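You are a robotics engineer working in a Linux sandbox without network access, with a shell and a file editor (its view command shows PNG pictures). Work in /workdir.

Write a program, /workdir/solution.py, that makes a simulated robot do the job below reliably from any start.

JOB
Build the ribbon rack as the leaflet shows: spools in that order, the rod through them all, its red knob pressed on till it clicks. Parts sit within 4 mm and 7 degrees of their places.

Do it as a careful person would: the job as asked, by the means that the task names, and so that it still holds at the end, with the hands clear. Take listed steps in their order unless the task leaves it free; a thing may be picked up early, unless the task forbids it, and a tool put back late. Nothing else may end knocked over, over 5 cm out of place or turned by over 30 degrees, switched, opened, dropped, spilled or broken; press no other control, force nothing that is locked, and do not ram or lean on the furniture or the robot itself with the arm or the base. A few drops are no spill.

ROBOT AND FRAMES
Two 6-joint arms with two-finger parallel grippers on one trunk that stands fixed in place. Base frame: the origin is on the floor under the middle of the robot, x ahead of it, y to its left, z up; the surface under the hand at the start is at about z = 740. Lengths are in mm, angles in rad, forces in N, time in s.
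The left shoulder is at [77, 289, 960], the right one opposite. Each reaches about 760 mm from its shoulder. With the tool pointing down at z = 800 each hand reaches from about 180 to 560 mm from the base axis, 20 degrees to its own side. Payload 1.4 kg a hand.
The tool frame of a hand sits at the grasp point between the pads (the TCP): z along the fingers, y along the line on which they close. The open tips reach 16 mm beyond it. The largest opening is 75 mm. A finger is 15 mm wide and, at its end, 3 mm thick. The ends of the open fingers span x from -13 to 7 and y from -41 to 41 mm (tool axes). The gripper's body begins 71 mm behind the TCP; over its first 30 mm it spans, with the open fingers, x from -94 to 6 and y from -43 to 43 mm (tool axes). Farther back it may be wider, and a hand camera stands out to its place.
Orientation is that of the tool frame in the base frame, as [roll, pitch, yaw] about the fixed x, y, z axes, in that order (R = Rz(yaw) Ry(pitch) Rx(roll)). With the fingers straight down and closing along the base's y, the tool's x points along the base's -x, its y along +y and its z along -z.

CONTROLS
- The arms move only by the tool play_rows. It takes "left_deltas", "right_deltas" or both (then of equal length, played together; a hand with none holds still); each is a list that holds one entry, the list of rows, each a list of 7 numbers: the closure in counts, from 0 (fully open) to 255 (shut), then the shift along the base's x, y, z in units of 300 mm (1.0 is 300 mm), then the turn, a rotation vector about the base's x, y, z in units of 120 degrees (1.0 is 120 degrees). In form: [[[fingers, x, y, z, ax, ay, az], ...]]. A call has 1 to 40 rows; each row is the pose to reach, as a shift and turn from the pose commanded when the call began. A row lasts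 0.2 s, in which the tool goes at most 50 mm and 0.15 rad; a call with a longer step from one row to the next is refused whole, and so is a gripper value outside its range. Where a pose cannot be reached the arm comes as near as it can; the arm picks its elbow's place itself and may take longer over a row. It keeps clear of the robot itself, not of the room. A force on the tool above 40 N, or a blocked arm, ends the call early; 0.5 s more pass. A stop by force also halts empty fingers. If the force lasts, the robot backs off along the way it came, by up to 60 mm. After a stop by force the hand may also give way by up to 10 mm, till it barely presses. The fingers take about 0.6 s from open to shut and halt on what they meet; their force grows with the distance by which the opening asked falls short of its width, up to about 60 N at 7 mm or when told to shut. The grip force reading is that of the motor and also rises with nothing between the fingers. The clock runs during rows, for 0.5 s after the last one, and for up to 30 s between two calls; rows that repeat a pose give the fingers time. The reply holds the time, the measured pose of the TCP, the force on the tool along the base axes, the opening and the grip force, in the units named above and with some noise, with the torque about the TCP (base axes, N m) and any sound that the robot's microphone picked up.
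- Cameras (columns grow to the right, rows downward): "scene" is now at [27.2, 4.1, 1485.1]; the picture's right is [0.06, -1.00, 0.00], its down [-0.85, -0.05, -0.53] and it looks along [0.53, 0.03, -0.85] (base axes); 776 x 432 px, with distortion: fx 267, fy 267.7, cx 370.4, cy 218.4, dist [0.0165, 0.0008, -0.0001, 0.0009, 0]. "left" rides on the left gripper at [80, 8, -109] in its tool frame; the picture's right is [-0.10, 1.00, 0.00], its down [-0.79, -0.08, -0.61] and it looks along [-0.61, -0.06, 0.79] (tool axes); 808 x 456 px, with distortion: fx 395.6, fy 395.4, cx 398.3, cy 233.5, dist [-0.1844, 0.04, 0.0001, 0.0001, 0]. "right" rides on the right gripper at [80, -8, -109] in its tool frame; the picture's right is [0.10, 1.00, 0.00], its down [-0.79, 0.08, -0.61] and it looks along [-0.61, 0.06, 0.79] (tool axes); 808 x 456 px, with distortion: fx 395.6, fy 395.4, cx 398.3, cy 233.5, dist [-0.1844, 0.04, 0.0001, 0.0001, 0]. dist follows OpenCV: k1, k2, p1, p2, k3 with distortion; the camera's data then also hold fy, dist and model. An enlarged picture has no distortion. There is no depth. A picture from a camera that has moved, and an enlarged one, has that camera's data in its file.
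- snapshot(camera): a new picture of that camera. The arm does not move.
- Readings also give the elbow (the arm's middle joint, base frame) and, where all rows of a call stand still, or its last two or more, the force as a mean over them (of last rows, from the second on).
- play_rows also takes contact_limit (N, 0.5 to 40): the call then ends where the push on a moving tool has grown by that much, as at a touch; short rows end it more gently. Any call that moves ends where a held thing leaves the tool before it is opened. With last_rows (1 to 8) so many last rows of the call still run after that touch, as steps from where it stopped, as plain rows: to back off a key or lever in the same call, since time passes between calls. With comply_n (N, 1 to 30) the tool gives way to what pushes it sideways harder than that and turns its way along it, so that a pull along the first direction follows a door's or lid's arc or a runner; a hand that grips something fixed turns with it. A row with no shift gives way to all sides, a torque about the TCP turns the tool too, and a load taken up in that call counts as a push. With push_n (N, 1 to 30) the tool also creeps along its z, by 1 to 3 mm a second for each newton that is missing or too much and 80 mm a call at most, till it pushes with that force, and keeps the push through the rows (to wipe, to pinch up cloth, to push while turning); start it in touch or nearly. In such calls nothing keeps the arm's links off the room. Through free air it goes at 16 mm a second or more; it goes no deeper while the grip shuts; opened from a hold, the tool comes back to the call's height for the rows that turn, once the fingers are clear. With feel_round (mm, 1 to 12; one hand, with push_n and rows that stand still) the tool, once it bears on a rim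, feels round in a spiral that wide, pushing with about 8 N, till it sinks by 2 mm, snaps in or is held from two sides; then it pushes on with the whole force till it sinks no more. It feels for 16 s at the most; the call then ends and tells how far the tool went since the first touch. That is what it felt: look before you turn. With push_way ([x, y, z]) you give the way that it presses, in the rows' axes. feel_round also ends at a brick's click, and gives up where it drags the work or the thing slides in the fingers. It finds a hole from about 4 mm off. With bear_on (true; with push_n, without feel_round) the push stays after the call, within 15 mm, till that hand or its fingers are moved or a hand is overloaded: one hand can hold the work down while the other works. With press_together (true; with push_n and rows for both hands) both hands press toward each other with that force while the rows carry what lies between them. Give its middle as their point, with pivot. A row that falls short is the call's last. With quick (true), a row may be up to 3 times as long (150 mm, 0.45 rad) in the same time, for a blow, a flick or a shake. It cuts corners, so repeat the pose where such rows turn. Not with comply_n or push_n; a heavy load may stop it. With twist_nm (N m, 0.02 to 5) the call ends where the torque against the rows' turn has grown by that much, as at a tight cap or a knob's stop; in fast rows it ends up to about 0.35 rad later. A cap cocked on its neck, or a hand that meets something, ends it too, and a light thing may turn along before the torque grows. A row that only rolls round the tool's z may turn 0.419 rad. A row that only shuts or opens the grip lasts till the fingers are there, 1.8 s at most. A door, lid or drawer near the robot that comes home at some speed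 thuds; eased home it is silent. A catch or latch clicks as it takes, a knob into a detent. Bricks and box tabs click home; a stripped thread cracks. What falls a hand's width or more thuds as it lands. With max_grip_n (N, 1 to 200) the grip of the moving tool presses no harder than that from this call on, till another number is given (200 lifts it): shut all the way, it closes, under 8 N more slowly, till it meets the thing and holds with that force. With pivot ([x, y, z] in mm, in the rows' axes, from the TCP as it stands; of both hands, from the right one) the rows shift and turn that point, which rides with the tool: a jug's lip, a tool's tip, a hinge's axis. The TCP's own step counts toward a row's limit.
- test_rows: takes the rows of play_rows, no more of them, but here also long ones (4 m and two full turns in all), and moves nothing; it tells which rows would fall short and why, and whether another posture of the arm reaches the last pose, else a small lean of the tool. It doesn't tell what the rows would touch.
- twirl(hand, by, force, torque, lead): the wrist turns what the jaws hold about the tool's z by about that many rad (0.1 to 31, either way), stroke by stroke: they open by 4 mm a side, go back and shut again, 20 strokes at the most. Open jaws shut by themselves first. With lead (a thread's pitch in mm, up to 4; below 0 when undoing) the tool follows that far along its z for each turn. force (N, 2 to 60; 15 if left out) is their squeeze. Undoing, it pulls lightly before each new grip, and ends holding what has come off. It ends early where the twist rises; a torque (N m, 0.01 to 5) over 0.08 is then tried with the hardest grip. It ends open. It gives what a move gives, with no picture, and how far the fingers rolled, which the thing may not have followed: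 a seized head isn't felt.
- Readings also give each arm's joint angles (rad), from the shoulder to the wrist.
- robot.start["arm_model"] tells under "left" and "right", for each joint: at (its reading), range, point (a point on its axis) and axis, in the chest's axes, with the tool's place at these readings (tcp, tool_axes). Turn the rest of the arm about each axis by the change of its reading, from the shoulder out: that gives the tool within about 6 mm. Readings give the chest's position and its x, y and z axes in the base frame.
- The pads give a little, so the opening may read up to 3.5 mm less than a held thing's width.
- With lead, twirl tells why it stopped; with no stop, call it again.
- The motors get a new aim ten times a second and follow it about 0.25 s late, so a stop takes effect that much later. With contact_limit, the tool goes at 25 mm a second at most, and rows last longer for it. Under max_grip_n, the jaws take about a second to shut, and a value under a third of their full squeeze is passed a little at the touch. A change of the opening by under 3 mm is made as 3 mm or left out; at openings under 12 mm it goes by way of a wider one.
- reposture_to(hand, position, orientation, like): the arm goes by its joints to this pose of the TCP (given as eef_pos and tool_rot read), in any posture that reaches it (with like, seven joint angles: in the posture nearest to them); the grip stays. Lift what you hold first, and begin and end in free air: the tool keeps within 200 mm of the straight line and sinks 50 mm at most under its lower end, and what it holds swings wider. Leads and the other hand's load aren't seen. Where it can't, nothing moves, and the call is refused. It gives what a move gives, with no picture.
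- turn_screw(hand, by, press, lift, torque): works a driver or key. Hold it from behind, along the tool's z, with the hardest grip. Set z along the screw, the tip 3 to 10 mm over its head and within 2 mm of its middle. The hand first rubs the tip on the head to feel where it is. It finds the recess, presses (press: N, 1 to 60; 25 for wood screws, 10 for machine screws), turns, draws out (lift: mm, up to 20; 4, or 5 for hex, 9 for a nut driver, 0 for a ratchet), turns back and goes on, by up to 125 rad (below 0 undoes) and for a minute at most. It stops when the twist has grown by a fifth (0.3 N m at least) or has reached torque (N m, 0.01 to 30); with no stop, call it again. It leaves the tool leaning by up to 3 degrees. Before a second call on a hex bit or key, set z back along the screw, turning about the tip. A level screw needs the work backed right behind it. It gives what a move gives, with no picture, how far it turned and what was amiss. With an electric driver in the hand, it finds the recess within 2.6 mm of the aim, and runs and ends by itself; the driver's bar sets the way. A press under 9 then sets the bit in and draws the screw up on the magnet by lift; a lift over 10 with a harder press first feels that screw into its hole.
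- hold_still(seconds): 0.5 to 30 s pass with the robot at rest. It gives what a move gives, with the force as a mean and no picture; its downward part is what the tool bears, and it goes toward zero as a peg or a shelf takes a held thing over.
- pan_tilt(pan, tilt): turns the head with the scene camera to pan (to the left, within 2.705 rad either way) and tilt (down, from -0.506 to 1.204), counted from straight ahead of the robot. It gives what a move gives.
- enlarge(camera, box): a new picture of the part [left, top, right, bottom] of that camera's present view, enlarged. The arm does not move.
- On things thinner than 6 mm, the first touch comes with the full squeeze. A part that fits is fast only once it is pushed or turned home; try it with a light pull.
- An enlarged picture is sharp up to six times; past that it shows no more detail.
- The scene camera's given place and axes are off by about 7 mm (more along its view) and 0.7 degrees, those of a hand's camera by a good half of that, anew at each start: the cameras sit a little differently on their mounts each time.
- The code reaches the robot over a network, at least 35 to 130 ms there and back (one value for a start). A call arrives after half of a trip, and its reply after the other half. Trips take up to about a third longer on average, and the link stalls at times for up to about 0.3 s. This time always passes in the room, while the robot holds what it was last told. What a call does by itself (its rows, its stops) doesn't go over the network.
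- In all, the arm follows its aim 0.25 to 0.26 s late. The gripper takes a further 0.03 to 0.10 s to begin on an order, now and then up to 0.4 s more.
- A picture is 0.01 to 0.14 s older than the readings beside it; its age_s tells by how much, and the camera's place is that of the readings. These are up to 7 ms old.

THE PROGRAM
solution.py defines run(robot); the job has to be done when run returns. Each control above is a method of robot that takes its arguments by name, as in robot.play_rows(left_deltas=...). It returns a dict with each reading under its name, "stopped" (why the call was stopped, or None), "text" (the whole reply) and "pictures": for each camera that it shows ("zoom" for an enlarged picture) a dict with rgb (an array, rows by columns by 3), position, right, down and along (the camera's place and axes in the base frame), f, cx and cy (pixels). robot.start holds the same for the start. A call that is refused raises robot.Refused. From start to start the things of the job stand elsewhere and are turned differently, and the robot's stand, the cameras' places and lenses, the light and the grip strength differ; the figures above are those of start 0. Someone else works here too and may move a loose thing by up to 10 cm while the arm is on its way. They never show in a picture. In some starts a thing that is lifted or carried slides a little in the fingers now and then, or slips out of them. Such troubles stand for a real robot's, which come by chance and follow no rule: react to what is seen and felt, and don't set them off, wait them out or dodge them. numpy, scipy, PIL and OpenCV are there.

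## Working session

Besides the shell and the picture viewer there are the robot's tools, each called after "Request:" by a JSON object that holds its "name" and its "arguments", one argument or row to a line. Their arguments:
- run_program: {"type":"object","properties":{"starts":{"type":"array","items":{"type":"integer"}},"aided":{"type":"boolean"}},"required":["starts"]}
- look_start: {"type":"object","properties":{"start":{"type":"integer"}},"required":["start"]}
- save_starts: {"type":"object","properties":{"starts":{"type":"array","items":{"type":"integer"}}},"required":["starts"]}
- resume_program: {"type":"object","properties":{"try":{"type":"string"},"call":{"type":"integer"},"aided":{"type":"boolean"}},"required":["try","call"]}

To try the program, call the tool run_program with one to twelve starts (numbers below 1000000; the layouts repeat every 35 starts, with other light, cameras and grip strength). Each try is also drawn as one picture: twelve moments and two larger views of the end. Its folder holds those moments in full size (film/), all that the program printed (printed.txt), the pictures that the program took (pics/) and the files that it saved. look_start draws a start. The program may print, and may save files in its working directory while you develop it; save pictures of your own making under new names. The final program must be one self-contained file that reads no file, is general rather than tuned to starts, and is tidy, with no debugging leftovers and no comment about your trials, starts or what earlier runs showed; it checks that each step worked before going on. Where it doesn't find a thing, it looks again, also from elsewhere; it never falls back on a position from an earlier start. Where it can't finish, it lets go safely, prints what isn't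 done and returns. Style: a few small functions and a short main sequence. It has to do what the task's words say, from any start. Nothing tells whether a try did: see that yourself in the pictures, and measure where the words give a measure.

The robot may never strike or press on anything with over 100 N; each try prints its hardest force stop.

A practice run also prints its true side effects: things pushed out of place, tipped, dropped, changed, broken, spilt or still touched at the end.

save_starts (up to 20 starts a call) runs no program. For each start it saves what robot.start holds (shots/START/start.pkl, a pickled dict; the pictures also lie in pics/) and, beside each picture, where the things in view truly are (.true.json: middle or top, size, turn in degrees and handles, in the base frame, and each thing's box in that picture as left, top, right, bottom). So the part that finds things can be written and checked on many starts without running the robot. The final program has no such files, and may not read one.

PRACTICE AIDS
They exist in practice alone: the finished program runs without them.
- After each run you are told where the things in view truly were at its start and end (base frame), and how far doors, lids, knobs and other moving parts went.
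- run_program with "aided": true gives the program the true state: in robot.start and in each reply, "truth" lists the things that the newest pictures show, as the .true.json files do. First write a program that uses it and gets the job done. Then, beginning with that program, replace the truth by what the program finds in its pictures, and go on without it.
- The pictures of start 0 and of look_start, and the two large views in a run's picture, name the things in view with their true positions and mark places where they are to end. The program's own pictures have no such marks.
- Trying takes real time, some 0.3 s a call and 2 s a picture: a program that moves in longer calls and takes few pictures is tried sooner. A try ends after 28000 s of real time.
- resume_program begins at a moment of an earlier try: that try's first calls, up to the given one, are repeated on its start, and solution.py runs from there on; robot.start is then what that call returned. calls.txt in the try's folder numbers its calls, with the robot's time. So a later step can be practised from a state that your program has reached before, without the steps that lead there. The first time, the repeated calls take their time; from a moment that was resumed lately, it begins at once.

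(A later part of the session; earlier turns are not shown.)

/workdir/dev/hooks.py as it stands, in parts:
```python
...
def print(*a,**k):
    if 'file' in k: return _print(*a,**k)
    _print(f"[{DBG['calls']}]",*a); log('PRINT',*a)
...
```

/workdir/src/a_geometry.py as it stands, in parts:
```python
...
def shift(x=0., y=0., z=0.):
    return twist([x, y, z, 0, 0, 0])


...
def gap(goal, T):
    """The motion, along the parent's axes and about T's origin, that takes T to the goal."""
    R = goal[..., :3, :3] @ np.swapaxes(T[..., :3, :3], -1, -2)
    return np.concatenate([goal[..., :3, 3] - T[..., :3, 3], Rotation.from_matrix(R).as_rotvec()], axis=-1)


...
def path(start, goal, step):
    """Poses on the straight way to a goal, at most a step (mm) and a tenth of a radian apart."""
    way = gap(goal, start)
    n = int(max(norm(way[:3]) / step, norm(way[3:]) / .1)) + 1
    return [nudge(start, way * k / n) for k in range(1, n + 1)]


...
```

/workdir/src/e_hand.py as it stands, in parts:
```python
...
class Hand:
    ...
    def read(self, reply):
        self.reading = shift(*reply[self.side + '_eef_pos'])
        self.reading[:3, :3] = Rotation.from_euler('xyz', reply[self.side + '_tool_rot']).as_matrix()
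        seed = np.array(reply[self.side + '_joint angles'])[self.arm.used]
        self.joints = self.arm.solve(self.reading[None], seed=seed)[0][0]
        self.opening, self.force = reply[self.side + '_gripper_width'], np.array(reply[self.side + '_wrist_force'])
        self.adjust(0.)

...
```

```bash
cd /workdir && cat src/g_handling.py src/h_steps.py src/z_main.py
```

```text
# ---------------------------------------------------------------- picking and placing

SLIDE = (1.5, .3, 1.5, .7, 3, .7)         # how far a load may have slid in the fingers, in tool axes


def effort(cell, hand, poses, opening, but=None):
    """How hard the tool's poses are to reach and how near they come to things; without bound if they fail."""
    shape = gripper_shape(opening)
    points = np.vstack([shape.corners, shape.points[::6], box(range(-95, 8, 17), range(-56, 57, 16), (-60,)), (88, 0, -120)])
    radii = np.where(points[:, 0] > 50, 13, 0)
    cost = np.full(len(poses), np.inf)
    some = np.flatnonzero(poses[:, 2, 2] < -.5)
    if len(some):
        world = apply(poses[some], points)
        room = (world[..., 2] - radii)[:, points[:, 2] < -20].min(axis=1) - RIM
        for other, T in [(part.shape, part.pose) for part in cell.known(but) if part.parent is not hand] + cell.holders:
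            room = np.minimum(room, (other.distance(apply(inv(T), world)) - radii).min(axis=1))
        cost[some] = np.where(room > 1, 5 / room, np.inf) + hand.strain(poses[some]) + hand.strain(shift(z=60) @ poses[some])
    return cost


def choose(cell, hand, part, grips, opening, place=None, turns=None):
    """The easiest of the grips, for the pick and the place: its effort, the part's turn, and the grip."""
    turns = part.turns if turns is None else turns
    cost = effort(cell, hand, np.concatenate(part.pose @ turns[:, None] @ grips), opening, part).reshape(len(turns), -1)
    cost += np.linspace(0, 1, len(grips))
    if place is not None:
        cost += effort(cell, hand, place @ grips, opening, part)
    picks = part.pose @ turns[:, None] @ grips
    cost += 20 * abs(picks[..., 2, 1] - (0 if place is None else (place @ grips)[:, 2, 1]))
    i, k = np.unravel_index(cost.argmin(), cost.shape)
    return cost[i, k], turns[i], grips[k]


def confirm(cell, camera, part, reach=12):
    if not cell.look(camera, part, reach):
        raise Trouble(f'the {part.name} is not where it was expected')


def fetch(cell, hand, part, choice, width, opening):
    """Goes to the part in stages, with a look at each, and grips it."""
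    cost, symmetry, hold = choice
    if cost == np.inf:
        raise Trouble(f'the {part.name} is out of reach')
    part.local = part.local @ symmetry
    hand.jaws(opening)
    goal = part.pose @ hold
    aside = np.array([shift(*90 * unit(Z - goal[:3, 2])) @ goal @ shift(y=y) for y in (-35, 35)])
    hand.travel(aside[hand.strain(aside).argmin()])
    part.doubt((6, 6, 0, 0, 0, 3))
    confirm(cell, hand, part, 25)
    hand.move(shift(z=35) @ part.pose @ hold)
    confirm(cell, hand, part)
    hand.move(part.pose @ hold, speed=10)
    confirm(cell, hand, part)
    for _ in range(3):
        if norm(gap(part.pose @ hold, hand.pose)[:3]) > 1.2:
            hand.move(part.pose @ hold, speed=10)
            cell.look(hand, part)
    hand.jaws(0)
    if not width - 4.5 < hand.opening < width + 2:
        hand.jaws(opening)
        raise Trouble(f'the grip on the {part.name} missed')
    part.put(hand, inv(hand.pose) @ part.pose, (1, 1, 1, 2, 2, 2), PAD)
    hand.load = part


def release(hand, opening, parent=None):
    part, pose = hand.load, hand.load.pose
    hand.load = None
    hand.jaws(opening)
    part.put(parent, pose if parent is None else inv(parent.pose) @ pose, (1, 1, 1, 2, 2, 2))


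def carrying(hand, pose):
    """The tool's pose that brings its load to a pose."""
    return pose @ inv(hand.load.local)


def steer(cell, hand, place, within):
    """Moves the load toward a place in the rack's frame, again and again till it rests near enough."""
    for _ in range(5):
        hand.move(carrying(hand, cell.base.pose @ place), speed=10)
        if (abs(offset(cell, hand.load, place)[:3]) < within).all():
            return


def regard(cell, part, cameras, needed=True):
    """Looks at the base and a part with each camera; one at least has to show the base and, if needed, the part."""
    if not any([all([cell.look(camera, cell.base), cell.look(camera, part) or not needed]) for camera in cameras]):
        raise Trouble(f'the {part.name} and the base are not both to be seen')


def line_up(cell, hand, place, cameras, within):
    """Brings the load to a place in the rack's frame, looking at both till they agree."""
    for _ in range(4):
        steer(cell, hand, place, np.multiply(within, .8))
        regard(cell, hand.load, cameras)
        error = offset(cell, hand.load, place)
        if (abs(error[:3]) < within).all() and norm(error[3:]) < .02:
            return


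def offset(cell, part, place):
    """How far a part is from its place in the rack, in the rack's axes."""
    return gap(inv(cell.base.pose) @ part.pose, place)


def watch(cell, hand, point, yaws, tilts, distance, aside=0):
    """Takes a hand to where its camera has a free view of the point."""
    poses = np.array([grip(point, yaw, tilt) @ shift(0, aside, -distance) for yaw in yaws for tilt in tilts])
    cost = effort(cell, hand, poses, 75) + np.linspace(0, 1, len(poses))
    if cost.min() < np.inf:
        hand.travel(poses[cost.argmin()])
    return cost.min() < np.inf


# ---------------------------------------------------------------- the steps

BASE_GRIPS = np.array([grip((0, 0, 25.5), yaw, tilt) for tilt in (0, 10, 20, -15, 30) for yaw in (0, 180)])
END_GRIPS = np.array([grip((0, 0, 9), 90, tilt) for tilt in (15, 25, 35, 5, 45)])
SPOOL_GRIPS = np.array([turn(X, lean) @ grip((0, 0, 1), 0, tilt) for lean in (0, 8, -8) for tilt in (15, 5, 25)])
SHAFT_GRIPS = np.array([grip((-58, 0, 0), yaw, tilt) for tilt in (30, 15, 0) for yaw in (180,)])
HEAD_GRIP = grip((-ROD - 11.5, 0, 0), 0, 42)
KNOB_GRIP = grip((12.3, 0, 0), 0, -42)
ROCKING = np.repeat([(3.5, 0), (-3.5, 0), (0, 3), (0, -3), (0, 0)], 2, axis=0)


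def get_ready(cell):
    cell.park(*cell.hands)
    for hand in cell.hands:
        if not hand.calibrate():
            raise Trouble(f'the {hand.side} camera does not show the fingers')
    cell.head.aim(0., 1.)
    cell.read_leaflet()


def label_votes(cell, camera):
    """Positive if the camera sees the label on the base's side of -y, or none on the other."""
    eye = apply(inv(cell.base.pose), camera.eye[:3, 3])
    side = np.sign(eye[1])
    facing = (abs(eye[1]) - 44) / norm(eye)
    if facing < .2:
        return 0.
    middle, flanks = (apply(cell.base.pose, box(xs, (44 * side,), (7, 9, 11))) for xs in (range(-26, 27, 2), (-50, -45, -40, 40, 45, 50)))
    view = cell.view(camera, flanks, 10)
    redness = [np.median(view.colours(points)[:, 0]) + 1. for points in (middle, flanks)]
    return facing * side * np.clip(redness[0] / redness[1] - .72, -.2, .2)


def study_base(cell):
    """Looks at the base from several sides, which shows each arm's error and the label's side."""
    votes = label_votes(cell, cell.head)
    for hand, side in ((cell.right, 1), (cell.left, -1)):
        for yaw, tilt, aside in ((40, 25, 0), (65, 15, 70), (10, 30, -70)):
            if watch(cell, hand, cell.base.centre, side * (yaw + np.array([0, 15, -15])), tilt + np.arange(0, 25, 8), 170, side * aside):
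                confirm(cell, hand, cell.base, 45)
                votes += label_votes(cell, hand)
        cell.park(hand)
    if abs(votes) < .05:
        raise Trouble('the label is not to be made out')
    if votes < 0:
        cell.base.local = cell.base.local @ turn(Z, 180)


def end_place(side):
    return shift(side * SLOT, 0, AXIS)


def spool_place(k):
    return shift((k - 1.5) * PITCH, 0, AXIS)


def work_place(cell):
    """A free spot between the trays, label toward the robot, where both hands reach all of the rack."""
    view, colours = cell.overview()
    bare = cv2.morphologyEx(colours['table'] | colours['wood'], cv2.MORPH_CLOSE, np.ones((3, 3)))
    front = np.mean([spool.centre[0] for spool in cell.spools]) - 75
    spots = np.array([shift(x, y, TABLE + FEET) @ turn(Z, yaw) for x in np.arange(max(front, 380), max(front, 380) + 50, 20)
                      for y in range(-100, 170, 8) for yaw in (-90, -80, -70)])
    free = np.zeros(len(spots))
    for margin in range(12, 50, 4):
        footprint = box(np.linspace(-85 - margin, 85 + margin, 25), np.linspace(-44 - margin / 2, 44 + margin / 2, 9), (0,))
        u, v = np.clip(view.project(apply(spots, footprint)).astype(int), 0, view.size - 1).T
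        free += bare[v, u].all(axis=0)
    spots, free = spots[free > 0], free[free > 0]
    if not len(spots):
        raise Trouble('there is no room for the rack')
    cost = 6 / free + .02 * abs(heading(spots[:, :2, 0].T) + 90)
    for hand, poses in ((cell.right, end_place(-1) @ END_GRIPS), (cell.left, spool_place(3) @ SPOOL_GRIPS[:3]),
                        (cell.left, shift(-70, 0, AXIS) @ HEAD_GRIP[None]), (cell.right, shift(65, 0, AXIS) @ KNOB_GRIP[None])):
        poses = np.concatenate(spots[:, None] @ poses)
        cost += (hand.strain(poses) + hand.strain(shift(z=70) @ poses)).reshape(len(spots), -1).min(axis=1)
    if cost.min() == np.inf:
        raise Trouble('the free room is out of reach')
    return spots[cost.argmin()]


def set_base(cell):
    base, place = cell.base, work_place(cell)
    for _ in range(4):
        error = gap(place, base.pose)
        if norm(error[:2]) < 10 and abs(error[5]) < .07:
            return
        options = [(choose(cell, hand, base, BASE_GRIPS, 75, goal, np.eye(4)[None]), hand, goal, extra)
                   for hand in cell.hands for goal, extra in
                   ((place, 0), (shift(20) @ place @ turn(Z, 50), 8), (shift(20) @ place @ turn(Z, -50), 8))]
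        choice, hand, goal, _ = min(options, key=lambda option: option[0][0] + option[3])
        fetch(cell, hand, base, choice, 57.5, 75)
        hand.move(shift(z=35) @ hand.pose, speed=12)
        hand.travel(carrying(hand, shift(z=35) @ goal), hand.pose[2, 3])
        base.doubt(SLIDE, PAD)
        confirm(cell, hand, base)
        hand.move(carrying(hand, shift(z=6) @ goal), speed=12)
        hand.press(carrying(hand, shift(z=-2) @ goal), 10)
        release(hand, 75)
        base.put(None, goal, (3, 3, .3, .1, .1, 2))
        hand.move(shift(z=60) @ hand.pose)
        confirm(cell, hand, base)
        cell.park(hand)
        confirm(cell, cell.head, base)
    raise Trouble('the base does not stay where it is put')


def press_home(cell, hand, place):
    """Presses the load down into its place; where it catches on an edge, rocks it from side to side."""
    hand.press(carrying(hand, cell.base.pose @ shift(z=-8) @ place), 32)
    for _ in range(6):
        if offset(cell, hand.load, place)[2] < .5:
            break
        hand.play([shift(*cell.base.pose[:3, :3] @ (x, y, -1.5)) @ hand.aim for x, y in ROCKING], contact_limit=40)
    hand.ease()


def fit_end(cell, side):
    hand, other, place = cell.right, cell.left, end_place(side)
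    cell.park(other)
    end = hand.load or max((end for end in cell.ends if end.parent is None), key=lambda end: end.centre[1])
    if not hand.load:
        fetch(cell, hand, end, choose(cell, hand, end, END_GRIPS, 36, cell.base.pose @ place), 8, 36)
        cell.holders.append((end.shape, end.pose))
        hand.move(shift(z=25) @ hand.pose, speed=8)
    hand.travel(carrying(hand, cell.base.pose @ shift(z=40) @ place))
    yaw = heading(cell.base.pose[:2, 0])
    second = watch(cell, other, apply(cell.base.pose, place[:3, 3]), yaw + np.array([20, 35, 5]), (42, 35), 260)
    cameras = [other, hand] if second else [hand]
    end.doubt(SLIDE, PAD)
    regard(cell, end, cameras)
    line_up(cell, hand, shift(z=16) @ place, cameras, (.5, .8, 1.5))
    press_home(cell, hand, place)
    end.doubt((1.5, .3, 3, .7, 3, .7), PAD)
    regard(cell, end, cameras)
    if offset(cell, end, place)[2] > 1.5:
        raise Trouble('the end did not go into its slot')
    release(hand, 30, cell.base)
    hand.move(shift(z=45) @ hand.pose, speed=12)
    confirm(cell, other, end)


def fit_spool(cell, k):
    hand, other, spool, place = cell.left, cell.right, cell.spools[k], spool_place(k)
    if k == 0:
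        cell.park(hand)
    second = watch(cell, other, apply(cell.base.pose, (0, 0, AXIS)), (45, 30, 60), (42, 35), 290)
    cameras = [other, hand] if second else [hand, cell.head]
    if not hand.load:
        fetch(cell, hand, spool, choose(cell, hand, spool, SPOOL_GRIPS, 70, cell.base.pose @ place), 53, 75)
        hand.move(shift(z=20) @ hand.pose, speed=10)
    hand.travel(carrying(hand, cell.base.pose @ shift(z=75) @ place))
    spool.doubt(SLIDE, PAD)
    regard(cell, spool, cameras)
    inward = shift((2.5, 1, 1, -1.8)[k])
    line_up(cell, hand, shift(z=60) @ inward @ place, cameras, (1, 2, 2))
    hand.move(carrying(hand, cell.base.pose @ shift(z=35) @ inward @ place), speed=8)
    line_up(cell, hand, shift(z=21) @ place, cameras, (.7, 1.5, 2))
    hand.press(carrying(hand, cell.base.pose @ shift(z=-1) @ place), 10)
    if offset(cell, spool, place)[2] > 3:
        raise Trouble(f'the {spool.name} did not go into its pocket')
    release(hand, 68, cell.base)
    spool.put(cell.base, place, (.5, .5, .5, 1, 1, 1))
    hand.move(shift(z=70) @ hand.pose, speed=12)
    regard(cell, spool, cameras)
    offset(cell, spool, place)


def take_rod(cell):
    """The right hand brings the rod, and the left hand takes it by the head."""
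    rod, left, right = cell.rod, cell.left, cell.right
    cell.park(left)
    meeting = shift(340, -50, 900) @ turn(Z, -90)
    if not right.load:
        fetch(cell, right, rod, choose(cell, right, rod, SHAFT_GRIPS, 36, meeting), 10, 36)
        cell.holders.append((rod.shape, rod.pose))
        right.move(shift(z=20) @ right.pose, speed=10)
    right.travel(carrying(right, meeting))
    rod.doubt(SLIDE, PAD)
    cell.look(cell.head, rod)
    confirm(cell, right, rod)
    fetch(cell, left, rod, (0, np.eye(4), HEAD_GRIP), 22, 45)
    right.load = None
    right.jaws(45)
    right.move(right.pose @ shift(z=-50))


def rod_place(tip):
    return shift(tip, 0, AXIS)


def fit_rod(cell):
    rod, hand, other = cell.rod, cell.left, cell.right
    if not hand.load:
        take_rod(cell)
    cell.park(other)
    hand.travel(carrying(hand, cell.base.pose @ shift(z=30) @ rod_place(-85)))
    second = watch(cell, other, apply(cell.base.pose, (-70, 0, AXIS)), (15, 30, 0, 45), (42, 35), 260)
    cameras = [hand, other if second else cell.head]
    rod.doubt(SLIDE, PAD)
    regard(cell, rod, cameras)
    line_up(cell, hand, rod_place(-68), cameras, (2, .6, .6))
    try:
        for tip in (-45, -5, 45, 65, TIP + 1):
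            hand.press(carrying(hand, cell.base.pose @ rod_place(tip)), 10)
            cell.base.doubt((3, 3, 0, 0, 0, 2))
            rod.doubt((1, .3, 1, 1, 1, 1), PAD)
            regard(cell, rod, cameras, needed=False)
            if offset(cell, rod, rod_place(tip))[0] < -8:
                raise Trouble('the rod does not go through')
    except Trouble:
        if hand.opening > 4:
            hand.move(carrying(hand, cell.base.pose @ rod_place(-90)), speed=6)
        raise
    release(hand, 45, cell.base)
    rod.put(cell.base, rod_place(TIP), (1.5, .3, .3, .2, .2, .2))
    hand.move(hand.pose @ shift(z=-50), speed=12)
    regard(cell, rod, cameras)
    offset(cell, rod, rod_place(TIP))


def move_both(cell, readings):
    paths = [path(hand.aim, reading, 10) for hand, reading in zip(cell.hands, readings)]
    count = max(map(len, paths)) + 2
    reply = cell.robot.play_rows(**{hand.side + '_deltas': hand.rows((poses + poses[-1:] * count)[:count])
                                    for hand, poses in zip(cell.hands, paths)})
    for hand, reading in zip(cell.hands, readings):
        hand.arrive(reply, reading, False)
    return reply


def squeeze(cell):
    """Presses the knob on while the left hand keeps the rod's head against the rack; tells whether it clicked."""
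    left, right, along = cell.left, cell.right, cell.base.pose[:3, 0]
    starts, replies = [hand.reading for hand in cell.hands], []

    def clicked():
        return any(sound in str(reply.get('heard')) for reply in replies for sound in ('snap', 'click'))
    while len(replies) < 35 and not clicked() and max(norm(left.force), norm(right.force)) < 34:
        behind = gap(starts[0], left.reading)[:3] @ along - .25 * left.force @ along
        replies.append(move_both(cell, [left.leaning(along, np.clip(2 + .7 * behind, 0, 4), starts[0]),
                                        right.leaning(-along, 2, starts[1])]))
        log('squeeze', cell.left.force, cell.right.force, _d(gap(cell.right.pose @ inv(KNOB_GRIP), cell.left.pose @ inv(HEAD_GRIP))), cell.left.pose[:3,3], cell.right.pose[:3,3])
        if replies[-1]['stopped']:
            break
    for _ in range(2):
        replies.append(move_both(cell, [hand.reading for hand in cell.hands]))
        log('ease', cell.left.force, cell.right.force, cell.left.pose[:3,3], cell.right.pose[:3,3])
    return clicked()


def take_hold(cell, hand, part, hold):
    """Grips the rod's head or the knob where it sits on the rack."""
    hand.jaws(45)
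    hand.travel(part.pose @ hold @ shift(z=-50))
    for back in (15, 0, 0):
        regard(cell, part, [hand])
        hand.move(part.pose @ hold @ shift(z=-back), speed=10)
    hand.jaws(0)
    if not 17 < hand.opening < 24:
        raise Trouble(f'the grip on the {part.name} missed')


def fit_knob(cell):
    knob, hand, other = cell.knob, cell.right, cell.left
    if knob.parent is None:
        fetch(cell, hand, knob, choose(cell, hand, knob, KNOB_GRIP[None], 45), 22, 45)
        hand.move(shift(z=20) @ hand.pose, speed=10)
    take_hold(cell, other, cell.rod, HEAD_GRIP)
    if hand.load:
        hand.travel(carrying(hand, cell.base.pose @ shift(z=25) @ rod_place(100)))
        knob.doubt(SLIDE, PAD)
        cell.base.doubt((2, 2, 0, 0, 0, 1))
        regard(cell, knob, [cell.head, hand])
        line_up(cell, hand, rod_place(TIP + 4), [cell.head, hand], (2, .7, .7))
        hand.press(carrying(hand, cell.base.pose @ rod_place(TIP - 8)), 8)
    else:
        take_hold(cell, hand, knob, KNOB_GRIP)
    clicked = squeeze(cell)
    if not clicked and hand.load and offset(cell, knob, rod_place(TIP))[0] > -4:
        hand.move(carrying(hand, cell.base.pose @ rod_place(100)), speed=6)
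        raise Trouble('the knob does not go on the rod')
    hand.load = None
    knob.put(cell.base, rod_place(TIP - 12), (2, .3, .3, .5, .5, .5))
    cell.base.doubt((3, 3, 0, 0, 0, 2))
    hand.jaws(45)
    hand.move(hand.pose @ shift(z=-50), speed=12)
    other.press(shift(*6 * cell.base.pose[:3, 0]) @ other.pose, 8)
    other.jaws(45)
    other.move(other.pose @ shift(z=-50), speed=12)
    if not clicked:
        raise Trouble('the knob did not click')


def inspect(cell):
    """Looks the finished rack over, with the hands out of the way."""
    cell.park(*cell.hands)
    places = [end_place(np.sign(end.local[0, 3])) for end in cell.ends] + [spool_place(k) for k in range(4)]
    for part, place in zip(cell.ends + cell.spools + [cell.knob], places + [rod_place(TIP - 12)]):
        part.doubt((1.5, 1, 1, 1, 1, 1))
        regard(cell, part, [cell.head])
        if norm(offset(cell, part, place)[:3]) > 4:
            raise Trouble(f'the {part.name} is not in its place')


# ---------------------------------------------------------------- the job

TRIES = 4


def recover(cell):
    """Gets the hands clear and finds everything anew."""
    for hand in cell.hands:
        hand.ease()
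        if hand.load and hand.opening < 4:
            release(hand, 40)
        elif not hand.load and hand.closure > 250:
            hand.jaws(hand.opening + 20)
    for hand in sorted(cell.hands, key=lambda hand: -hand.pose[2, 3]):
        cell.park(hand)
    cell.survey()


def attempt(cell, step, *arguments):
    for k in range(TRIES):
        try:
            if k:
                recover(cell)
            step(cell, *arguments)
            return True
        except (Trouble, cell.robot.Refused) as trouble:
            print(f'Trouble: {trouble}.')
    return False


def run(robot):
    cell = Cell(robot)
    steps = [('read the leaflet', get_ready), ('find the parts', Cell.survey), ('find the label', study_base),
             ('set the base', set_base), ('first end', fit_end, 1), ('second end', fit_end, -1),
             *[(f'spool {k + 1}', fit_spool, k) for k in range(4)], ('rod', fit_rod), ('knob', fit_knob), ('last look', inspect)]
    for k, (_, *step) in enumerate(steps):
        if not attempt(cell, *step):
            print('Not done: ' + ', '.join(name for name, *_ in steps[k:]) + '.')
            return
```

```bash
cd /workdir && cat dev/hooks.py dev/dbg2.py dev/fake.py dev/sub.py mont.py; ls runs | tail -20
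```

```text
# ======== development hooks
import pickle, traceback, os
np.set_printoptions(precision=1,suppress=True,linewidth=170)
DBG=dict(n=0,calls=0,t=0.,cell=None,truth=None,save=True,views={})
def _d(m): return np.r_[m[:3],np.degrees(m[3:])]
_LOG=open('log.txt','w',buffering=1)
def log(*a): print(f"[{DBG['calls']} {DBG['t']:.0f}s]",*a,file=_LOG)
_print=print
def print(*a,**k):
    if 'file' in k: return _print(*a,**k)
    _print(f"[{DBG['calls']}]",*a); log('PRINT',*a)
_tinted=View.tinted
def tinted(s,shape,T,c):
    r=_tinted(s,shape,T,c); log('     tint',c,round(r,2)); return r
View.tinted=tinted
class Spy:
    def __init__(s,r): s._r=r; s.start=r.start; s.Refused=r.Refused
    def __getattr__(s,k):
        f=getattr(s._r,k)
        def g(**kw):
            r=f(**kw); DBG['calls']+=1; DBG['t']=r.get('time',DBG['t']) or DBG['t']
            if r.get('truth'): DBG['truth']=r['truth']
            if r.get('stopped'): log('   STOP',k,r['stopped'])
            for key in r:
                if 'sound' in key or 'heard' in key:
                    if r[key]: log('   SOUND',key,r[key])
            if k=='play_rows' and len([x for x in kw if 'deltas' not in x]): log('   call',{x:kw[x] for x in kw if 'deltas' not in x},'F',[r[h+'_wrist_force'] for h in('left','right') if h+'_deltas' in kw]); DBG['last']=r
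            return r
        return g
_match=View.match
def match(s,shape,poses,doubt,reach):
    f=_match(s,shape,poses,doubt,reach); DBG['fit']=(s,shape,f,poses); return f
View.match=match
_sight=Cell.sight
def sight(s,camera,part,reach,poses):
    r=_sight(s,camera,part,reach,poses)
    v,shape,f,ps=DBG['fit']; DBG['n']+=1; cam=getattr(camera,'side','head')
    txt=f"{DBG['n']} {cam} {part.name} {'ok' if r[0]>GOOD else 'FAIL'} {' '.join('%.2f'%x[0] for x in f[:2])}"
    log(' look',txt,_d(gap(f[0][1],f[0][3])) if f else '')
    if DBG['save']:
        os.makedirs('looks',exist_ok=True)
        cv2.imwrite('looks/%03d.jpg'%DBG['n'],overlay(v,shape,f[0][1] if f else ps[0],txt)[...,::-1])
    return r
Cell.sight=sight
def traced(name,show=None):
    f=globals()[name]
    def g(*a,**k):
        if not show: log('>>',name,*[getattr(x,'name',getattr(x,'side',x if isinstance(x,(int,float)) else '')) for x in a[1:]])
        r=f(*a,**k)
        if show: log('  =',name,show(r,*a))
        return r
    globals()[name]=g
for n in ('get_ready','study_base','set_base','fit_end','fit_spool','fetch','fit_rod','fit_knob','recover','take_rod','inspect'):
    if n in globals(): traced(n)
traced('offset',lambda r,*a:(a[1].name,_d(r)))
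traced('label_votes',lambda r,*a:round(float(r),3))
traced('work_place',lambda r,*a:(r[:3,3],round(heading(r[:2,0]))))
traced('choose',lambda r,c,h,p,*a:(h.side,round(float(r[0]),2),'z',np.round((p.pose@r[1]@r[2])[:3,2]*10,0),'yaw',round(heading(-(p.pose@r[1]@r[2])[:2,0]))))
_jaws=Hand.jaws
def jaws(s,o,*a,**k):
    _jaws(s,o,*a,**k)
    if o==0: log('   grip',s.side,s.opening)
Hand.jaws=jaws
_arrive=Hand.arrive
def arrive(s,reply,reading,free):
    _arrive(s,reply,reading,free)
    e=_d(gap(reading,s.reading))
    if free and (norm(e[:3])>6 or norm(e[3:])>2): log('   SHORT',s.side,e,' | '.join(l for l in reply['text'].split('\n') if ': [' not in l[:30] and len(l)>34))
Hand.arrive=arrive
_look=Cell.look
def look(s,camera,part,*a,**k):
    b=part.local.copy(); r=_look(s,camera,part,*a,**k)
    if isinstance(part.parent,Hand):
        e=_d(gap(part.local,b))
        if norm(e[:3])>2 or norm(e[3:])>3: log('   SLID',part.name,e)
    return r
Cell.look=look
_overview=Cell.overview
def overview(s):
    r=_overview(s); cv2.imwrite('overview%d.png'%DBG['calls'],r[0].rgb[...,::-1]); pickle.dump((r[0].T,r[0].f,r[0].centre),open('overview%d.pkl'%DBG['calls'],'wb')); return r
Cell.overview=overview
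_ci=Cell.__init__
def ci(s,r): _ci(s,r); DBG['cell']=s
Cell.__init__=ci
_run=run
def run(robot):
    try: _run(Spy(robot))
    except Exception as e: log(traceback.format_exc()); print('CRASH',DBG['calls'],repr(e),[f.name for f in traceback.extract_tb(e.__traceback__) if f.name!='g'])
    c=DBG['cell']
    if robot.start.get('truth'):
        T={}
        for t in robot.snapshot(camera='scene')['truth']: T.setdefault(t['name'],[]).append(t)
        try:
            b=T['ribbon rack base'][0]; B=inv(shift(*b['centre'][:2],742)@turn(Z,b['yaw']))
            want=[(k+' ribbon spool',0,((i-1.5)*PITCH,0,45.5)) for i,k in enumerate(COLOURS)]+[('wooden ribbon rod',0,(-1,0,46)),('red end knob',0,(74.5,0,46))]
            e=[norm(apply(B,T[n][i]['centre'])-w) for n,i,w in want]+[norm(abs(apply(B,t['centre']))-(59,0,39)) for t in T['white rack end']]
            print('VERDICT','good' if max(e)<4 else 'BAD',np.array(e))
        except Exception as x: print('VERDICT BAD',repr(x))
    for h in c.hands: log('offsets',h.side,np.degrees(h.offsets))
    for p in c.known(): log(p.name,p.centre,round(heading(p.pose[:2,0])))
def overlay(view,shape,T,label=''):
    im=view.rgb.copy()
    P,uv,n=view.outline(shape,T)
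    if len(P):
        off,w=view.crossings(uv,n,3); ok=(w*np.exp(-.5*off**2)).max(axis=1)>.3
        for (u,v),o in zip(uv,ok): cv2.circle(im,(int(round(u)),int(round(v))),1,(0,200,0) if o else (255,0,255),-1)
    cv2.putText(im,label,(4,18),0,.6,(0,0,0),3); cv2.putText(im,label,(4,18),0,.6,(255,255,0),1)
    return im
def sheet(ims,n,out,maxw=1800):
    from PIL import Image
    h=max(i.shape[0] for i in ims); w=max(i.shape[1] for i in ims)
    M=np.zeros((h*((len(ims)+n-1)//n),w*n,3),np.uint8)
    for k,i in enumerate(ims): M[(k//n)*h:(k//n)*h+i.shape[0],(k%n)*w:(k%n)*w+i.shape[1]]=i
    M=Image.fromarray(M)
    if M.width>maxw: M=M.resize((maxw,int(M.height*maxw/M.width)),Image.LANCZOS)
    M.save(out)
import pickle,time,sys,glob
for f in sorted(glob.glob('/workdir/src/*.py')): exec(compile(open(f).read(),f,'exec'))
np.set_printoptions(precision=2,suppress=True,linewidth=170)
from PIL import Image
exec(open('/workdir/dev/dbg2.py').read())
def sub(p,a,b,n=1):
    p='/workdir/'+p; s=open(p).read(); assert s.count(a)==n,(p,a,s.count(a)); open(p,'w').write(s.replace(a,b))
def between(p,a,b,new):
    p='/workdir/'+p; s=open(p).read(); i=s.index(a); j=s.index(b,i+1) if b else len(s); open(p,'w').write(s[:i]+new+s[j:])
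import sys
from PIL import Image, ImageDraw
out=sys.argv[1]; n=int(sys.argv[2]); fs=sys.argv[3:]
ims=[Image.open(f).convert('RGB') for f in fs]
w=max(i.width for i in ims); h=max(i.height for i in ims)
M=Image.new('RGB',(w*n,h*((len(ims)+n-1)//n)))
for k,i in enumerate(ims):
    ImageDraw.Draw(i).text((4,4),'/'.join(fs[k].split('/')[-3:]),fill=(255,255,0))
    M.paste(i,((k%n)*w,(k//n)*h))
if M.width>1900: M=M.resize((1900,int(M.height*1900/M.width)),Image.LANCZOS)
M.save(out)
027_start14
027_start3
027_start9
028_start5
029_start15
029_start16
029_start18
029_start21
029_start23
029_start25
029_start26
029_start27
029_start28
029_start29
029_start31
029_start32
030_start15
031_start28
032_start32
033_start27
```

View /workdir/start0/pics/000_scene.png

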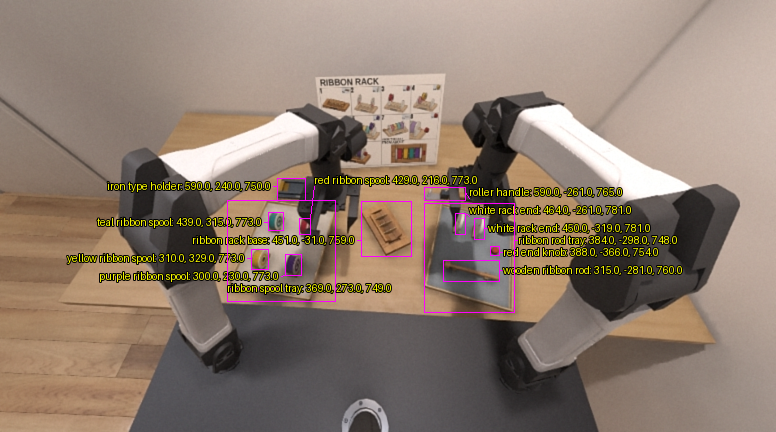

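```bash
cd /workdir && ls runs/029_start27 runs/033_start27; sed -n 40,50p runs/029_start27/calls.txt | cut -c1-400; sed -n 25,50p runs/029_start27/log.txt | cut -c1-220; cat runs/033_start27/printed.txt | cut -c1-250 | head -30
```

```text
runs/029_start27:
calls.txt
film
film.png
log.txt
looks
overview40.pkl
overview40.png
overview8.pkl
overview8.png
pics
printed.txt
solution.py

runs/033_start27:
calls.txt
film
film.png
pics
printed.txt
s.png
solution.py
40 47.1 s enlarge
41 48.5 s play_rows
42 49.5 s hold_still
43 54.3 s play_rows
44 54.4 s enlarge
45 56.1 s play_rows
46 56.2 s enlarge
47 59.0 s play_rows
48 60.2 s play_rows
49 61.1 s play_rows
50 62.3 s play_rows
[27 26s]  look 15 right base ok 0.78 0.29 [ 3.6 -3.8  0.9 -0.2 -0.3 -0.4]
[28 26s]   = label_votes 0.045
[31 36s]  look 16 left base ok 0.70 0.42 [-11.1  16.7 -14.3   1.2   5.3   2.8]
[32 36s]   = label_votes 0.096
[34 39s]  look 17 left base ok 0.71 0.28 [-0.6 -0.  -0.8  0.3  0.1 -0.2]
[35 39s]   = label_votes 0.006
[37 42s]  look 18 left base ok 0.72 0.32 [ 4.   1.8 -0.5  0.  -0.2  0.5]
[38 42s]   = label_votes 0.115
[39 47s] >> set_base
[40 47s]   = work_place (array([420., -28., 742.]), -90)
[40 47s]   = choose ('left', 2.34, 'z', array([  1.,   2., -10.]), 'yaw', 60)
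[40 47s]   = choose ('left', 2.38, 'z', array([  1.,   2., -10.]), 'yaw', 60)
[40 47s]   = choose ('left', 2.15, 'z', array([ -0.,   0., -10.]), 'yaw', 60)
[40 47s]   = choose ('right', inf, 'z', array([ -0.,   0., -10.]), 'yaw', 60)
[40 47s]   = choose ('right', 0.77, 'z', array([ 2.,  3., -9.]), 'yaw', 60)
[40 47s]   = choose ('right', inf, 'z', array([ -0.,   0., -10.]), 'yaw', 60)
[40 47s] >> fetch left base  57.5 75
[44 54s]  look 19 left base ok 0.77 0.47 [ 4.3 -3.4  7.2  0.1 -0.5 -0.5]
[46 56s]  look 20 left base ok 0.62 0.62 [-20.4  13.  -20.8   2.5   4.    0.1]
[47 59s]    SHORT left [ -3.1   3.9 -23.2   1.7   1.4   0.1] left joints allow a turn about the tool's z of: [0.349, -0.349]
[47 59s] PRINT Trouble: the left arm did not get through.
[47 59s] >> recover
[48 60s]    call {'contact_limit': 40} F [[-2.4, 2.6, 23.5]]
[49 61s]    call {'contact_limit': 40} F [[-0.6, -0.5, -0.4]]
[49 61s] PRINT Trouble: row 4 steps farther than a row can; nothing moved.
[49 61s] >> recover
time: 56.1
left_eef_pos: [481.9, 35.2, 803.4]
left_tool_rot: [3.04, 0.181, -2.047]
left_wrist_force: [5.6, -4.0, -0.7]
left_moment: [0.04, 0.01, -0.03]
left_gripper_width: 74.9
left_grip_force: 0.0
left_joint angles: [0.532, 1.244, 0.0, 0.555, 1.454, 1.745, 1.644]
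left_elbow: [293.0, 162.9, 1045.0]
right_eef_pos: [249.2, -488.5, 988.8]
right_tool_rot: [3.096, 0.012, 2.804]
right_wrist_force: [-0.7, 0.3, 0.5]
right_moment: [0.0, -0.04, -0.04]
right_gripper_width: 74.9
right_grip_force: 0.1
right_joint angles: [-0.747, 0.141, 0.0, 1.639, 1.37, 1.524, -0.41]
right_elbow: [102.0, -338.9, 1221.0]
left joints allow a turn about the tool's z of: [0.175, -0.349]
chest position: [-0.1, -0.1, 959.9]
chest axes: [[1.0, 0.0, 0.0], [0.0, 1.0, 0.0], [0.0, 0.0, 1.0]]
head pan, tilt: [0.002, 1.002]
[485.9, 32.8, 808.9] [3.067, 0.18, -2.044] [0.531, 1.222, 0.0, 0.578, 1.429, 1.745, 1.644] [3.2, -1.6, 0.3]
[485.8, 32.9, 808.9] [3.067, 0.18, -2.044] [0.531, 1.222, 0.0, 0.578, 1.429, 1.745, 1.644] [3.0, -1.9, 0.6]
[485.8, 32.9, 808.8] [3.067, 0.18, -2.044] [0.531, 1.222, 0.0, 0.578, 1.429, 1.745, 1.644] [1.5, -1.0, 0.6]
```

```bash
cd /workdir && python3 mont.py /tmp/m.png 2 runs/029_start27/looks/019.jpg runs/029_start27/looks/020.jpg; python3 - <<'E'
exec(open('dev/fake.py').read())
import glob
d=pickle.load(open(sorted(glob.glob('shots/*/start.pkl'))[0],'rb'))
a=Arm(d,'left'); print(a.low,a.high)
E
ls runs/029_start27/pics | sed -n 1,200p | tr '\n' ' ' | cut -c1-900
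```

```text
[-2.58 -1.54  0.03 -1.54  0.03 -2.06] [3.02 2.06 3.05 1.54 3.11 2.06]
000_left.json 000_left.png 000_right.json 000_right.png 000_scene.json 000_scene.png 004_zoom.json 004_zoom.png 005_zoom.json 005_zoom.png 007_scene.json 007_scene.png 008_zoom.json 008_zoom.png 009_zoom.json 009_zoom.png 010_zoom.json 010_zoom.png 011_zoom.json 011_zoom.png 012_zoom.json 012_zoom.png 013_zoom.json 013_zoom.png 014_zoom.json 014_zoom.png 015_zoom.json 015_zoom.png 016_zoom.json 016_zoom.png 017_zoom.json 017_zoom.png 018_zoom.json 018_zoom.png 019_zoom.json 019_zoom.png 020_zoom.json 020_zoom.png 022_zoom.json 022_zoom.png 023_zoom.json 023_zoom.png 026_zoom.json 026_zoom.png 028_zoom.json 028_zoom.png 031_zoom.json 031_zoom.png 032_zoom.json 032_zoom.png 036_zoom.json 036_zoom.png 037_zoom.json 037_zoom.png 040_zoom.json 040_zoom.png 041_zoom.json 041_zoom.png 043_zoom.json 043_zoom.png 044_zoom.json 044_zoom.png 047_zoom.json 047_zoom.png 052_zoom.json 052_zoom.png 054
```

View /tmp/m.png

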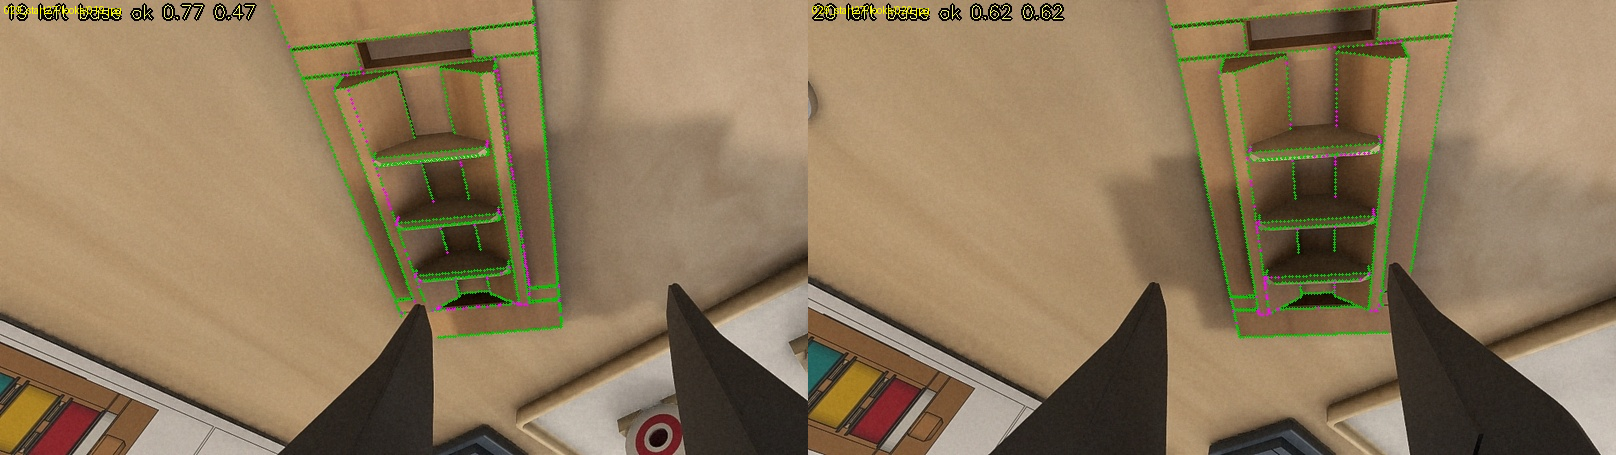

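```bash
cd /workdir && for f in 043 044 047; do cat runs/029_start27/pics/${f}_zoom.json | tr -d ' \n' | cut -c1-420; echo; done; tail -5 runs/029_start27/log.txt | cut -c1-200; cat runs/033_start27/solution.py | head -30; ls runs/029_start27/film
```

```text
{"position":[289.0,140.1,970.7],"right":[0.2202,0.9744,0.0455],"down":[0.4445,-0.1417,0.8845],"along":[0.8682,-0.1745,-0.4644],"f":605.1,"cx":587.9,"cy":437.1,"age_s":0.053}

{"position":[289.0,140.1,970.7],"right":[0.2202,0.9744,0.0455],"down":[0.4445,-0.1418,0.8845],"along":[0.8682,-0.1745,-0.4644],"f":1281.7,"cx":713.2,"cy":853.0,"age_s":0.028}

{"position":[27.9,0.1,1485.8],"right":[0.0014,-1.0,0.0],"down":[-0.8425,-0.0012,-0.5387],"along":[0.5387,0.0008,-0.8425],"f":574.8,"cx":440.0,"cy":181.1,"age_s":0.05}

[53 65s] purple spool [360.8 238.9 768.4] 94
[53 65s] end [ 482.4 -228.5  778.6] 87
[53 65s] end [ 484.5 -229.5  775.6] 87
[53 65s] rod [ 339.  -275.7  757.6] -93
[53 65s] knob [ 425.5 -345.2  752.3] -33
import numpy as np, cv2
def run(robot):
    r=robot.start
    print(r['text'])
    for k in range(3):
        r=robot.hold_still(seconds=.5); print(r['left_eef_pos'],r['left_tool_rot'],r['left_joint angles'],r['left_wrist_force'])
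    cv2.imwrite('s.png',robot.enlarge(camera='scene',box=[240,60,540,240])['pictures']['zoom']['rgb'][...,::-1])
00_0s.png
01_7s.png
02_9s.png
03_20s.png
04_26s.png
05_31s.png
06_39s.png
07_47s.png
08_54s.png
09_65s.png
10_65s.png
11_65s.png
```

```bash
cd /workdir && cat src/a_geometry.py > solution.py && cat >> solution.py <<'E'
def run(robot):
    def pose(r):
        T=shift(*r['left_eef_pos']); T[:3,:3]=Rotation.from_euler('xyz',r['left_tool_rot']).as_matrix(); return T
    r=robot.enlarge(camera='left',box=[100,50,700,400]); print([k for k in r], r['text'][:300])
    r=robot.hold_still(seconds=.5); A=pose(r); print(r['time'],r['left_eef_pos'],r['left_tool_rot'],r['left_joint angles'])
    G=shift(485.9,32.8,808.9); G[:3,:3]=Rotation.from_euler('xyz',[3.067,.18,-2.044]).as_matrix()
    rows=[[0,*map(float,gap(p,A)/np.repeat([300,np.radians(120)],3))] for p in path(A,G,30)+[G]]
    r=robot.play_rows(left_deltas=[rows]); print(len(rows),r['time'],r['left_eef_pos'],r['left_tool_rot'],r['left_joint angles'],r['left_wrist_force'])
    for k in range(2):
        r=robot.hold_still(seconds=.5); print(r['left_eef_pos'],r['left_tool_rot'],r['left_joint angles'],r['left_wrist_force'])
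E
```

```text
(no output)
```

Request:
{"name": "resume_program", "arguments": {
  "try": "029_start27",
  "call": 44
}}

```text
start 27: the program ran to its end; ended at 59 s after 5 calls; force stops 0; side effects: none; picture: runs/034_start27/film.png
truly, at the start (base frame, mm): ribbon rack base middle [481.0, 24.0, 759.0], turned 60.0 degrees; red ribbon spool middle [480.0, 247.0, 773.0], turned 4.0 degrees; yellow ribbon spool middle [343.0, 337.0, 773.0], turned 4.0 degrees; teal ribbon spool middle [472.0, 347.0, 773.0], turned 4.0 degrees; purple ribbon spool middle [350.0, 237.0, 773.0], turned 4.0 degrees; white rack end middle [475.0, -227.0, 781.0], turned -93.0 degrees; white rack end middle [472.0, -287.0, 781.0], turned -93.0 degrees; wooden ribbon rod middle [333.0, -275.0, 760.0], turned -89.0 degrees; red end knob middle [420.0, -344.0, 754.0], turned -93.0 degrees; ribbon rod tray middle [403.0, -278.0, 748.0], turned -93.0 degrees; ribbon spool tray middle [411.0, 292.0, 749.0], turned -86.0 degrees; roller handle middle [640.0, -211.0, 765.0], turned -90.0 degrees; iron type holder middle [640.0, 290.0, 750.0], turned -90.0 degrees
truly, at the end (base frame, mm): ribbon rack base middle [481.0, 24.0, 759.0], turned 60.0 degrees; red ribbon spool middle [480.0, 247.0, 773.0], turned 4.0 degrees; yellow ribbon spool middle [343.0, 337.0, 773.0], turned 4.0 degrees; teal ribbon spool middle [472.0, 347.0, 773.0], turned 4.0 degrees; purple ribbon spool middle [350.0, 237.0, 773.0], turned 4.0 degrees; white rack end middle [475.0, -227.0, 781.0], turned -93.0 degrees; white rack end middle [472.0, -287.0, 781.0], turned -93.0 degrees; wooden ribbon rod middle [333.0, -275.0, 760.0], turned -89.0 degrees; red end knob middle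 [420.0, -344.0, 754.0], turned -93.0 degrees; ribbon spool tray middle [411.0, 292.0, 749.0], turned -86.0 degrees; roller handle middle [640.0, -211.0, 765.0], turned -90.0 degrees; ribbon rod tray middle [403.0, -278.0, 748.0], turned -93.0 degrees; iron type holder middle [640.0, 290.0, 750.0], turned -90.0 degrees; ribbon rack leaflet middle [841.0, 65.0, 873.0], turned -87.0 degrees
['stopped', 'text', '1.10 times; it has an f, cx and cy of its own', 'pictures'] 1.10 times; it has an f, cx and cy of its own
55.5 [448.2, 46.0, 859.3] [3.057, 0.173, -2.044] [0.545, 0.932, 0.0, 0.934, 1.375, 1.737, 1.66]
4 56.9 [481.9, 35.2, 802.4] [3.035, 0.181, -2.04] [0.531, 1.255, 0.0, 0.538, 1.468, 1.744, 1.653] [5.6, -4.4, -1.4]
[486.2, 32.6, 806.6] [3.061, 0.18, -2.035] [0.531, 1.246, 0.0, 0.538, 1.452, 1.744, 1.653] [5.0, -3.0, 0.0]
[485.0, 33.0, 805.5] [3.056, 0.179, -2.037] [0.531, 1.246, 0.0, 0.543, 1.452, 1.744, 1.653] [4.6, -2.3, -1.3]
```

```bash
cd /workdir && cat src/a_geometry.py > solution.py && cat >> solution.py <<'E'
def run(robot):
    def pose(r):
        T=shift(*r['left_eef_pos']); T[:3,:3]=Rotation.from_euler('xyz',r['left_tool_rot']).as_matrix(); return T
    r=robot.hold_still(seconds=.5); A=pose(r)
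    G=shift(485.9,32.8,808.9); G[:3,:3]=Rotation.from_euler('xyz',[3.067,.18,-2.044]).as_matrix()
    rows=[[0,*map(float,gap(p,A)/np.repeat([300,np.radians(120)],3))] for p in path(A,G,30)+[G]]
    r=robot.play_rows(left_deltas=[rows]); print(r['left_eef_pos'],list(r['pictures']))
    P=[]
    for k in range(12):
        P.append(robot.snapshot(camera='left')['pictures']['left'])
        if k>5: r=robot.hold_still(seconds=.5); print(r['time'],r['left_eef_pos'],r['left_wrist_force'])
    g=lambda p:cv2.cvtColor(p['rgb'],cv2.COLOR_RGB2GRAY).astype(np.float32)[20:230,250:560]
    for p in P: print(p['position'],p['age_s'],np.round(cv2.phaseCorrelate(g(P[-1]),g(p))[0],1))
    cv2.imwrite('s.png',np.vstack([np.hstack([P[k]['rgb'] for k in ks]) for ks in ((0,2),(4,11))])[...,::-1])
E
```

```text
(no output)
```

Request:
{"name": "resume_program", "arguments": {
  "try": "029_start27",
  "call": 44
}}

```text
start 27: the program ran to its end; ended at 64 s after 20 calls; force stops 0; side effects: none; picture: runs/035_start27/film.png
truly, at the start (base frame, mm): ribbon rack base middle [481.0, 24.0, 759.0], turned 60.0 degrees; red ribbon spool middle [480.0, 247.0, 773.0], turned 4.0 degrees; yellow ribbon spool middle [343.0, 337.0, 773.0], turned 4.0 degrees; teal ribbon spool middle [472.0, 347.0, 773.0], turned 4.0 degrees; purple ribbon spool middle [350.0, 237.0, 773.0], turned 4.0 degrees; white rack end middle [475.0, -227.0, 781.0], turned -93.0 degrees; white rack end middle [472.0, -287.0, 781.0], turned -93.0 degrees; wooden ribbon rod middle [333.0, -275.0, 760.0], turned -89.0 degrees; red end knob middle [420.0, -344.0, 754.0], turned -93.0 degrees; ribbon rod tray middle [403.0, -278.0, 748.0], turned -93.0 degrees; ribbon spool tray middle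 [411.0, 292.0, 749.0], turned -86.0 degrees; roller handle middle [640.0, -211.0, 765.0], turned -90.0 degrees; iron type holder middle [640.0, 290.0, 750.0], turned -90.0 degrees
truly, at the end (base frame, mm): ribbon rack base middle [481.0, 24.0, 759.0], turned 60.0 degrees; red ribbon spool middle [480.0, 247.0, 773.0], turned 4.0 degrees; yellow ribbon spool middle [343.0, 337.0, 773.0], turned 4.0 degrees; purple ribbon spool middle [350.0, 237.0, 773.0], turned 4.0 degrees; white rack end middle [475.0, -227.0, 781.0], turned -93.0 degrees; white rack end middle [472.0, -287.0, 781.0], turned -93.0 degrees; wooden ribbon rod middle [333.0, -275.0, 760.0], turned -89.0 degrees; red end knob middle [420.0, -344.0, 754.0], turned -93.0 degrees; ribbon spool tray middle [411.0, 292.0, 749.0], turned -86.0 degrees; roller handle middle [640.0, -211.0, 765.0], turned -90.0 degrees; iron type holder middle [640.0, 290.0, 750.0], turned -90.0 degrees; ribbon rod tray middle [403.0, -278.0, 748.0], turned -93.0 degrees; ribbon rack leaflet middle [841.0, 65.0, 873.0], turned -87.0 degrees
[482.3, 35.2, 803.9] []
58.4 [485.9, 33.3, 805.8] [5.1, -2.7, -0.3]
59.5 [485.9, 33.3, 805.8] [3.3, -2.6, -0.7]
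60.6 [485.9, 33.3, 805.9] [4.4, -3.0, 0.0]
61.8 [485.9, 33.3, 805.9] [3.9, -4.0, -0.8]
62.9 [485.9, 33.3, 805.9] [4.6, -2.7, -0.5]
64.0 [485.9, 33.3, 806.0] [3.9, -1.9, -0.2]
[440.3 -54.3 898.1] 0.051 [ 0. -0.]
[440.7 -54.6 900. ] 0.044 [-0.1 -0.1]
[441.  -54.7 900.3] 0.047 [0. 0.]
[441.8 -55.  900.4] 0.05 [-0.1  0. ]
[442.1 -55.2 900.3] 0.053 [-0.1 -0.1]
[442.3 -55.4 900. ] 0.023 [-0.  -0.1]
[442.4 -55.5 900.1] 0.026 [ 0. -0.]
[441.8 -55.1 898.7] 0.053 [0.  0.3]
[441.8 -55.  898.8] 0.046 [0.  0.3]
[441.8 -55.  898.8] 0.04 [0.  0.2]
[441.8 -55.  898.9] 0.043 [0.  0.1]
[441.8 -55.  898.9] 0.036 [0. 0.]
```

```bash
cd /workdir && ls runs/035_start27/film; python3 mont.py /tmp/m.png 2 runs/035_start27/film/11_*.png runs/035_start27/s.png
```

```text
00_54s.png
01_54s.png
02_54s.png
03_60s.png
04_60s.png
05_60s.png
06_60s.png
07_60s.png
08_60s.png
09_64s.png
10_64s.png
11_64s.png
```

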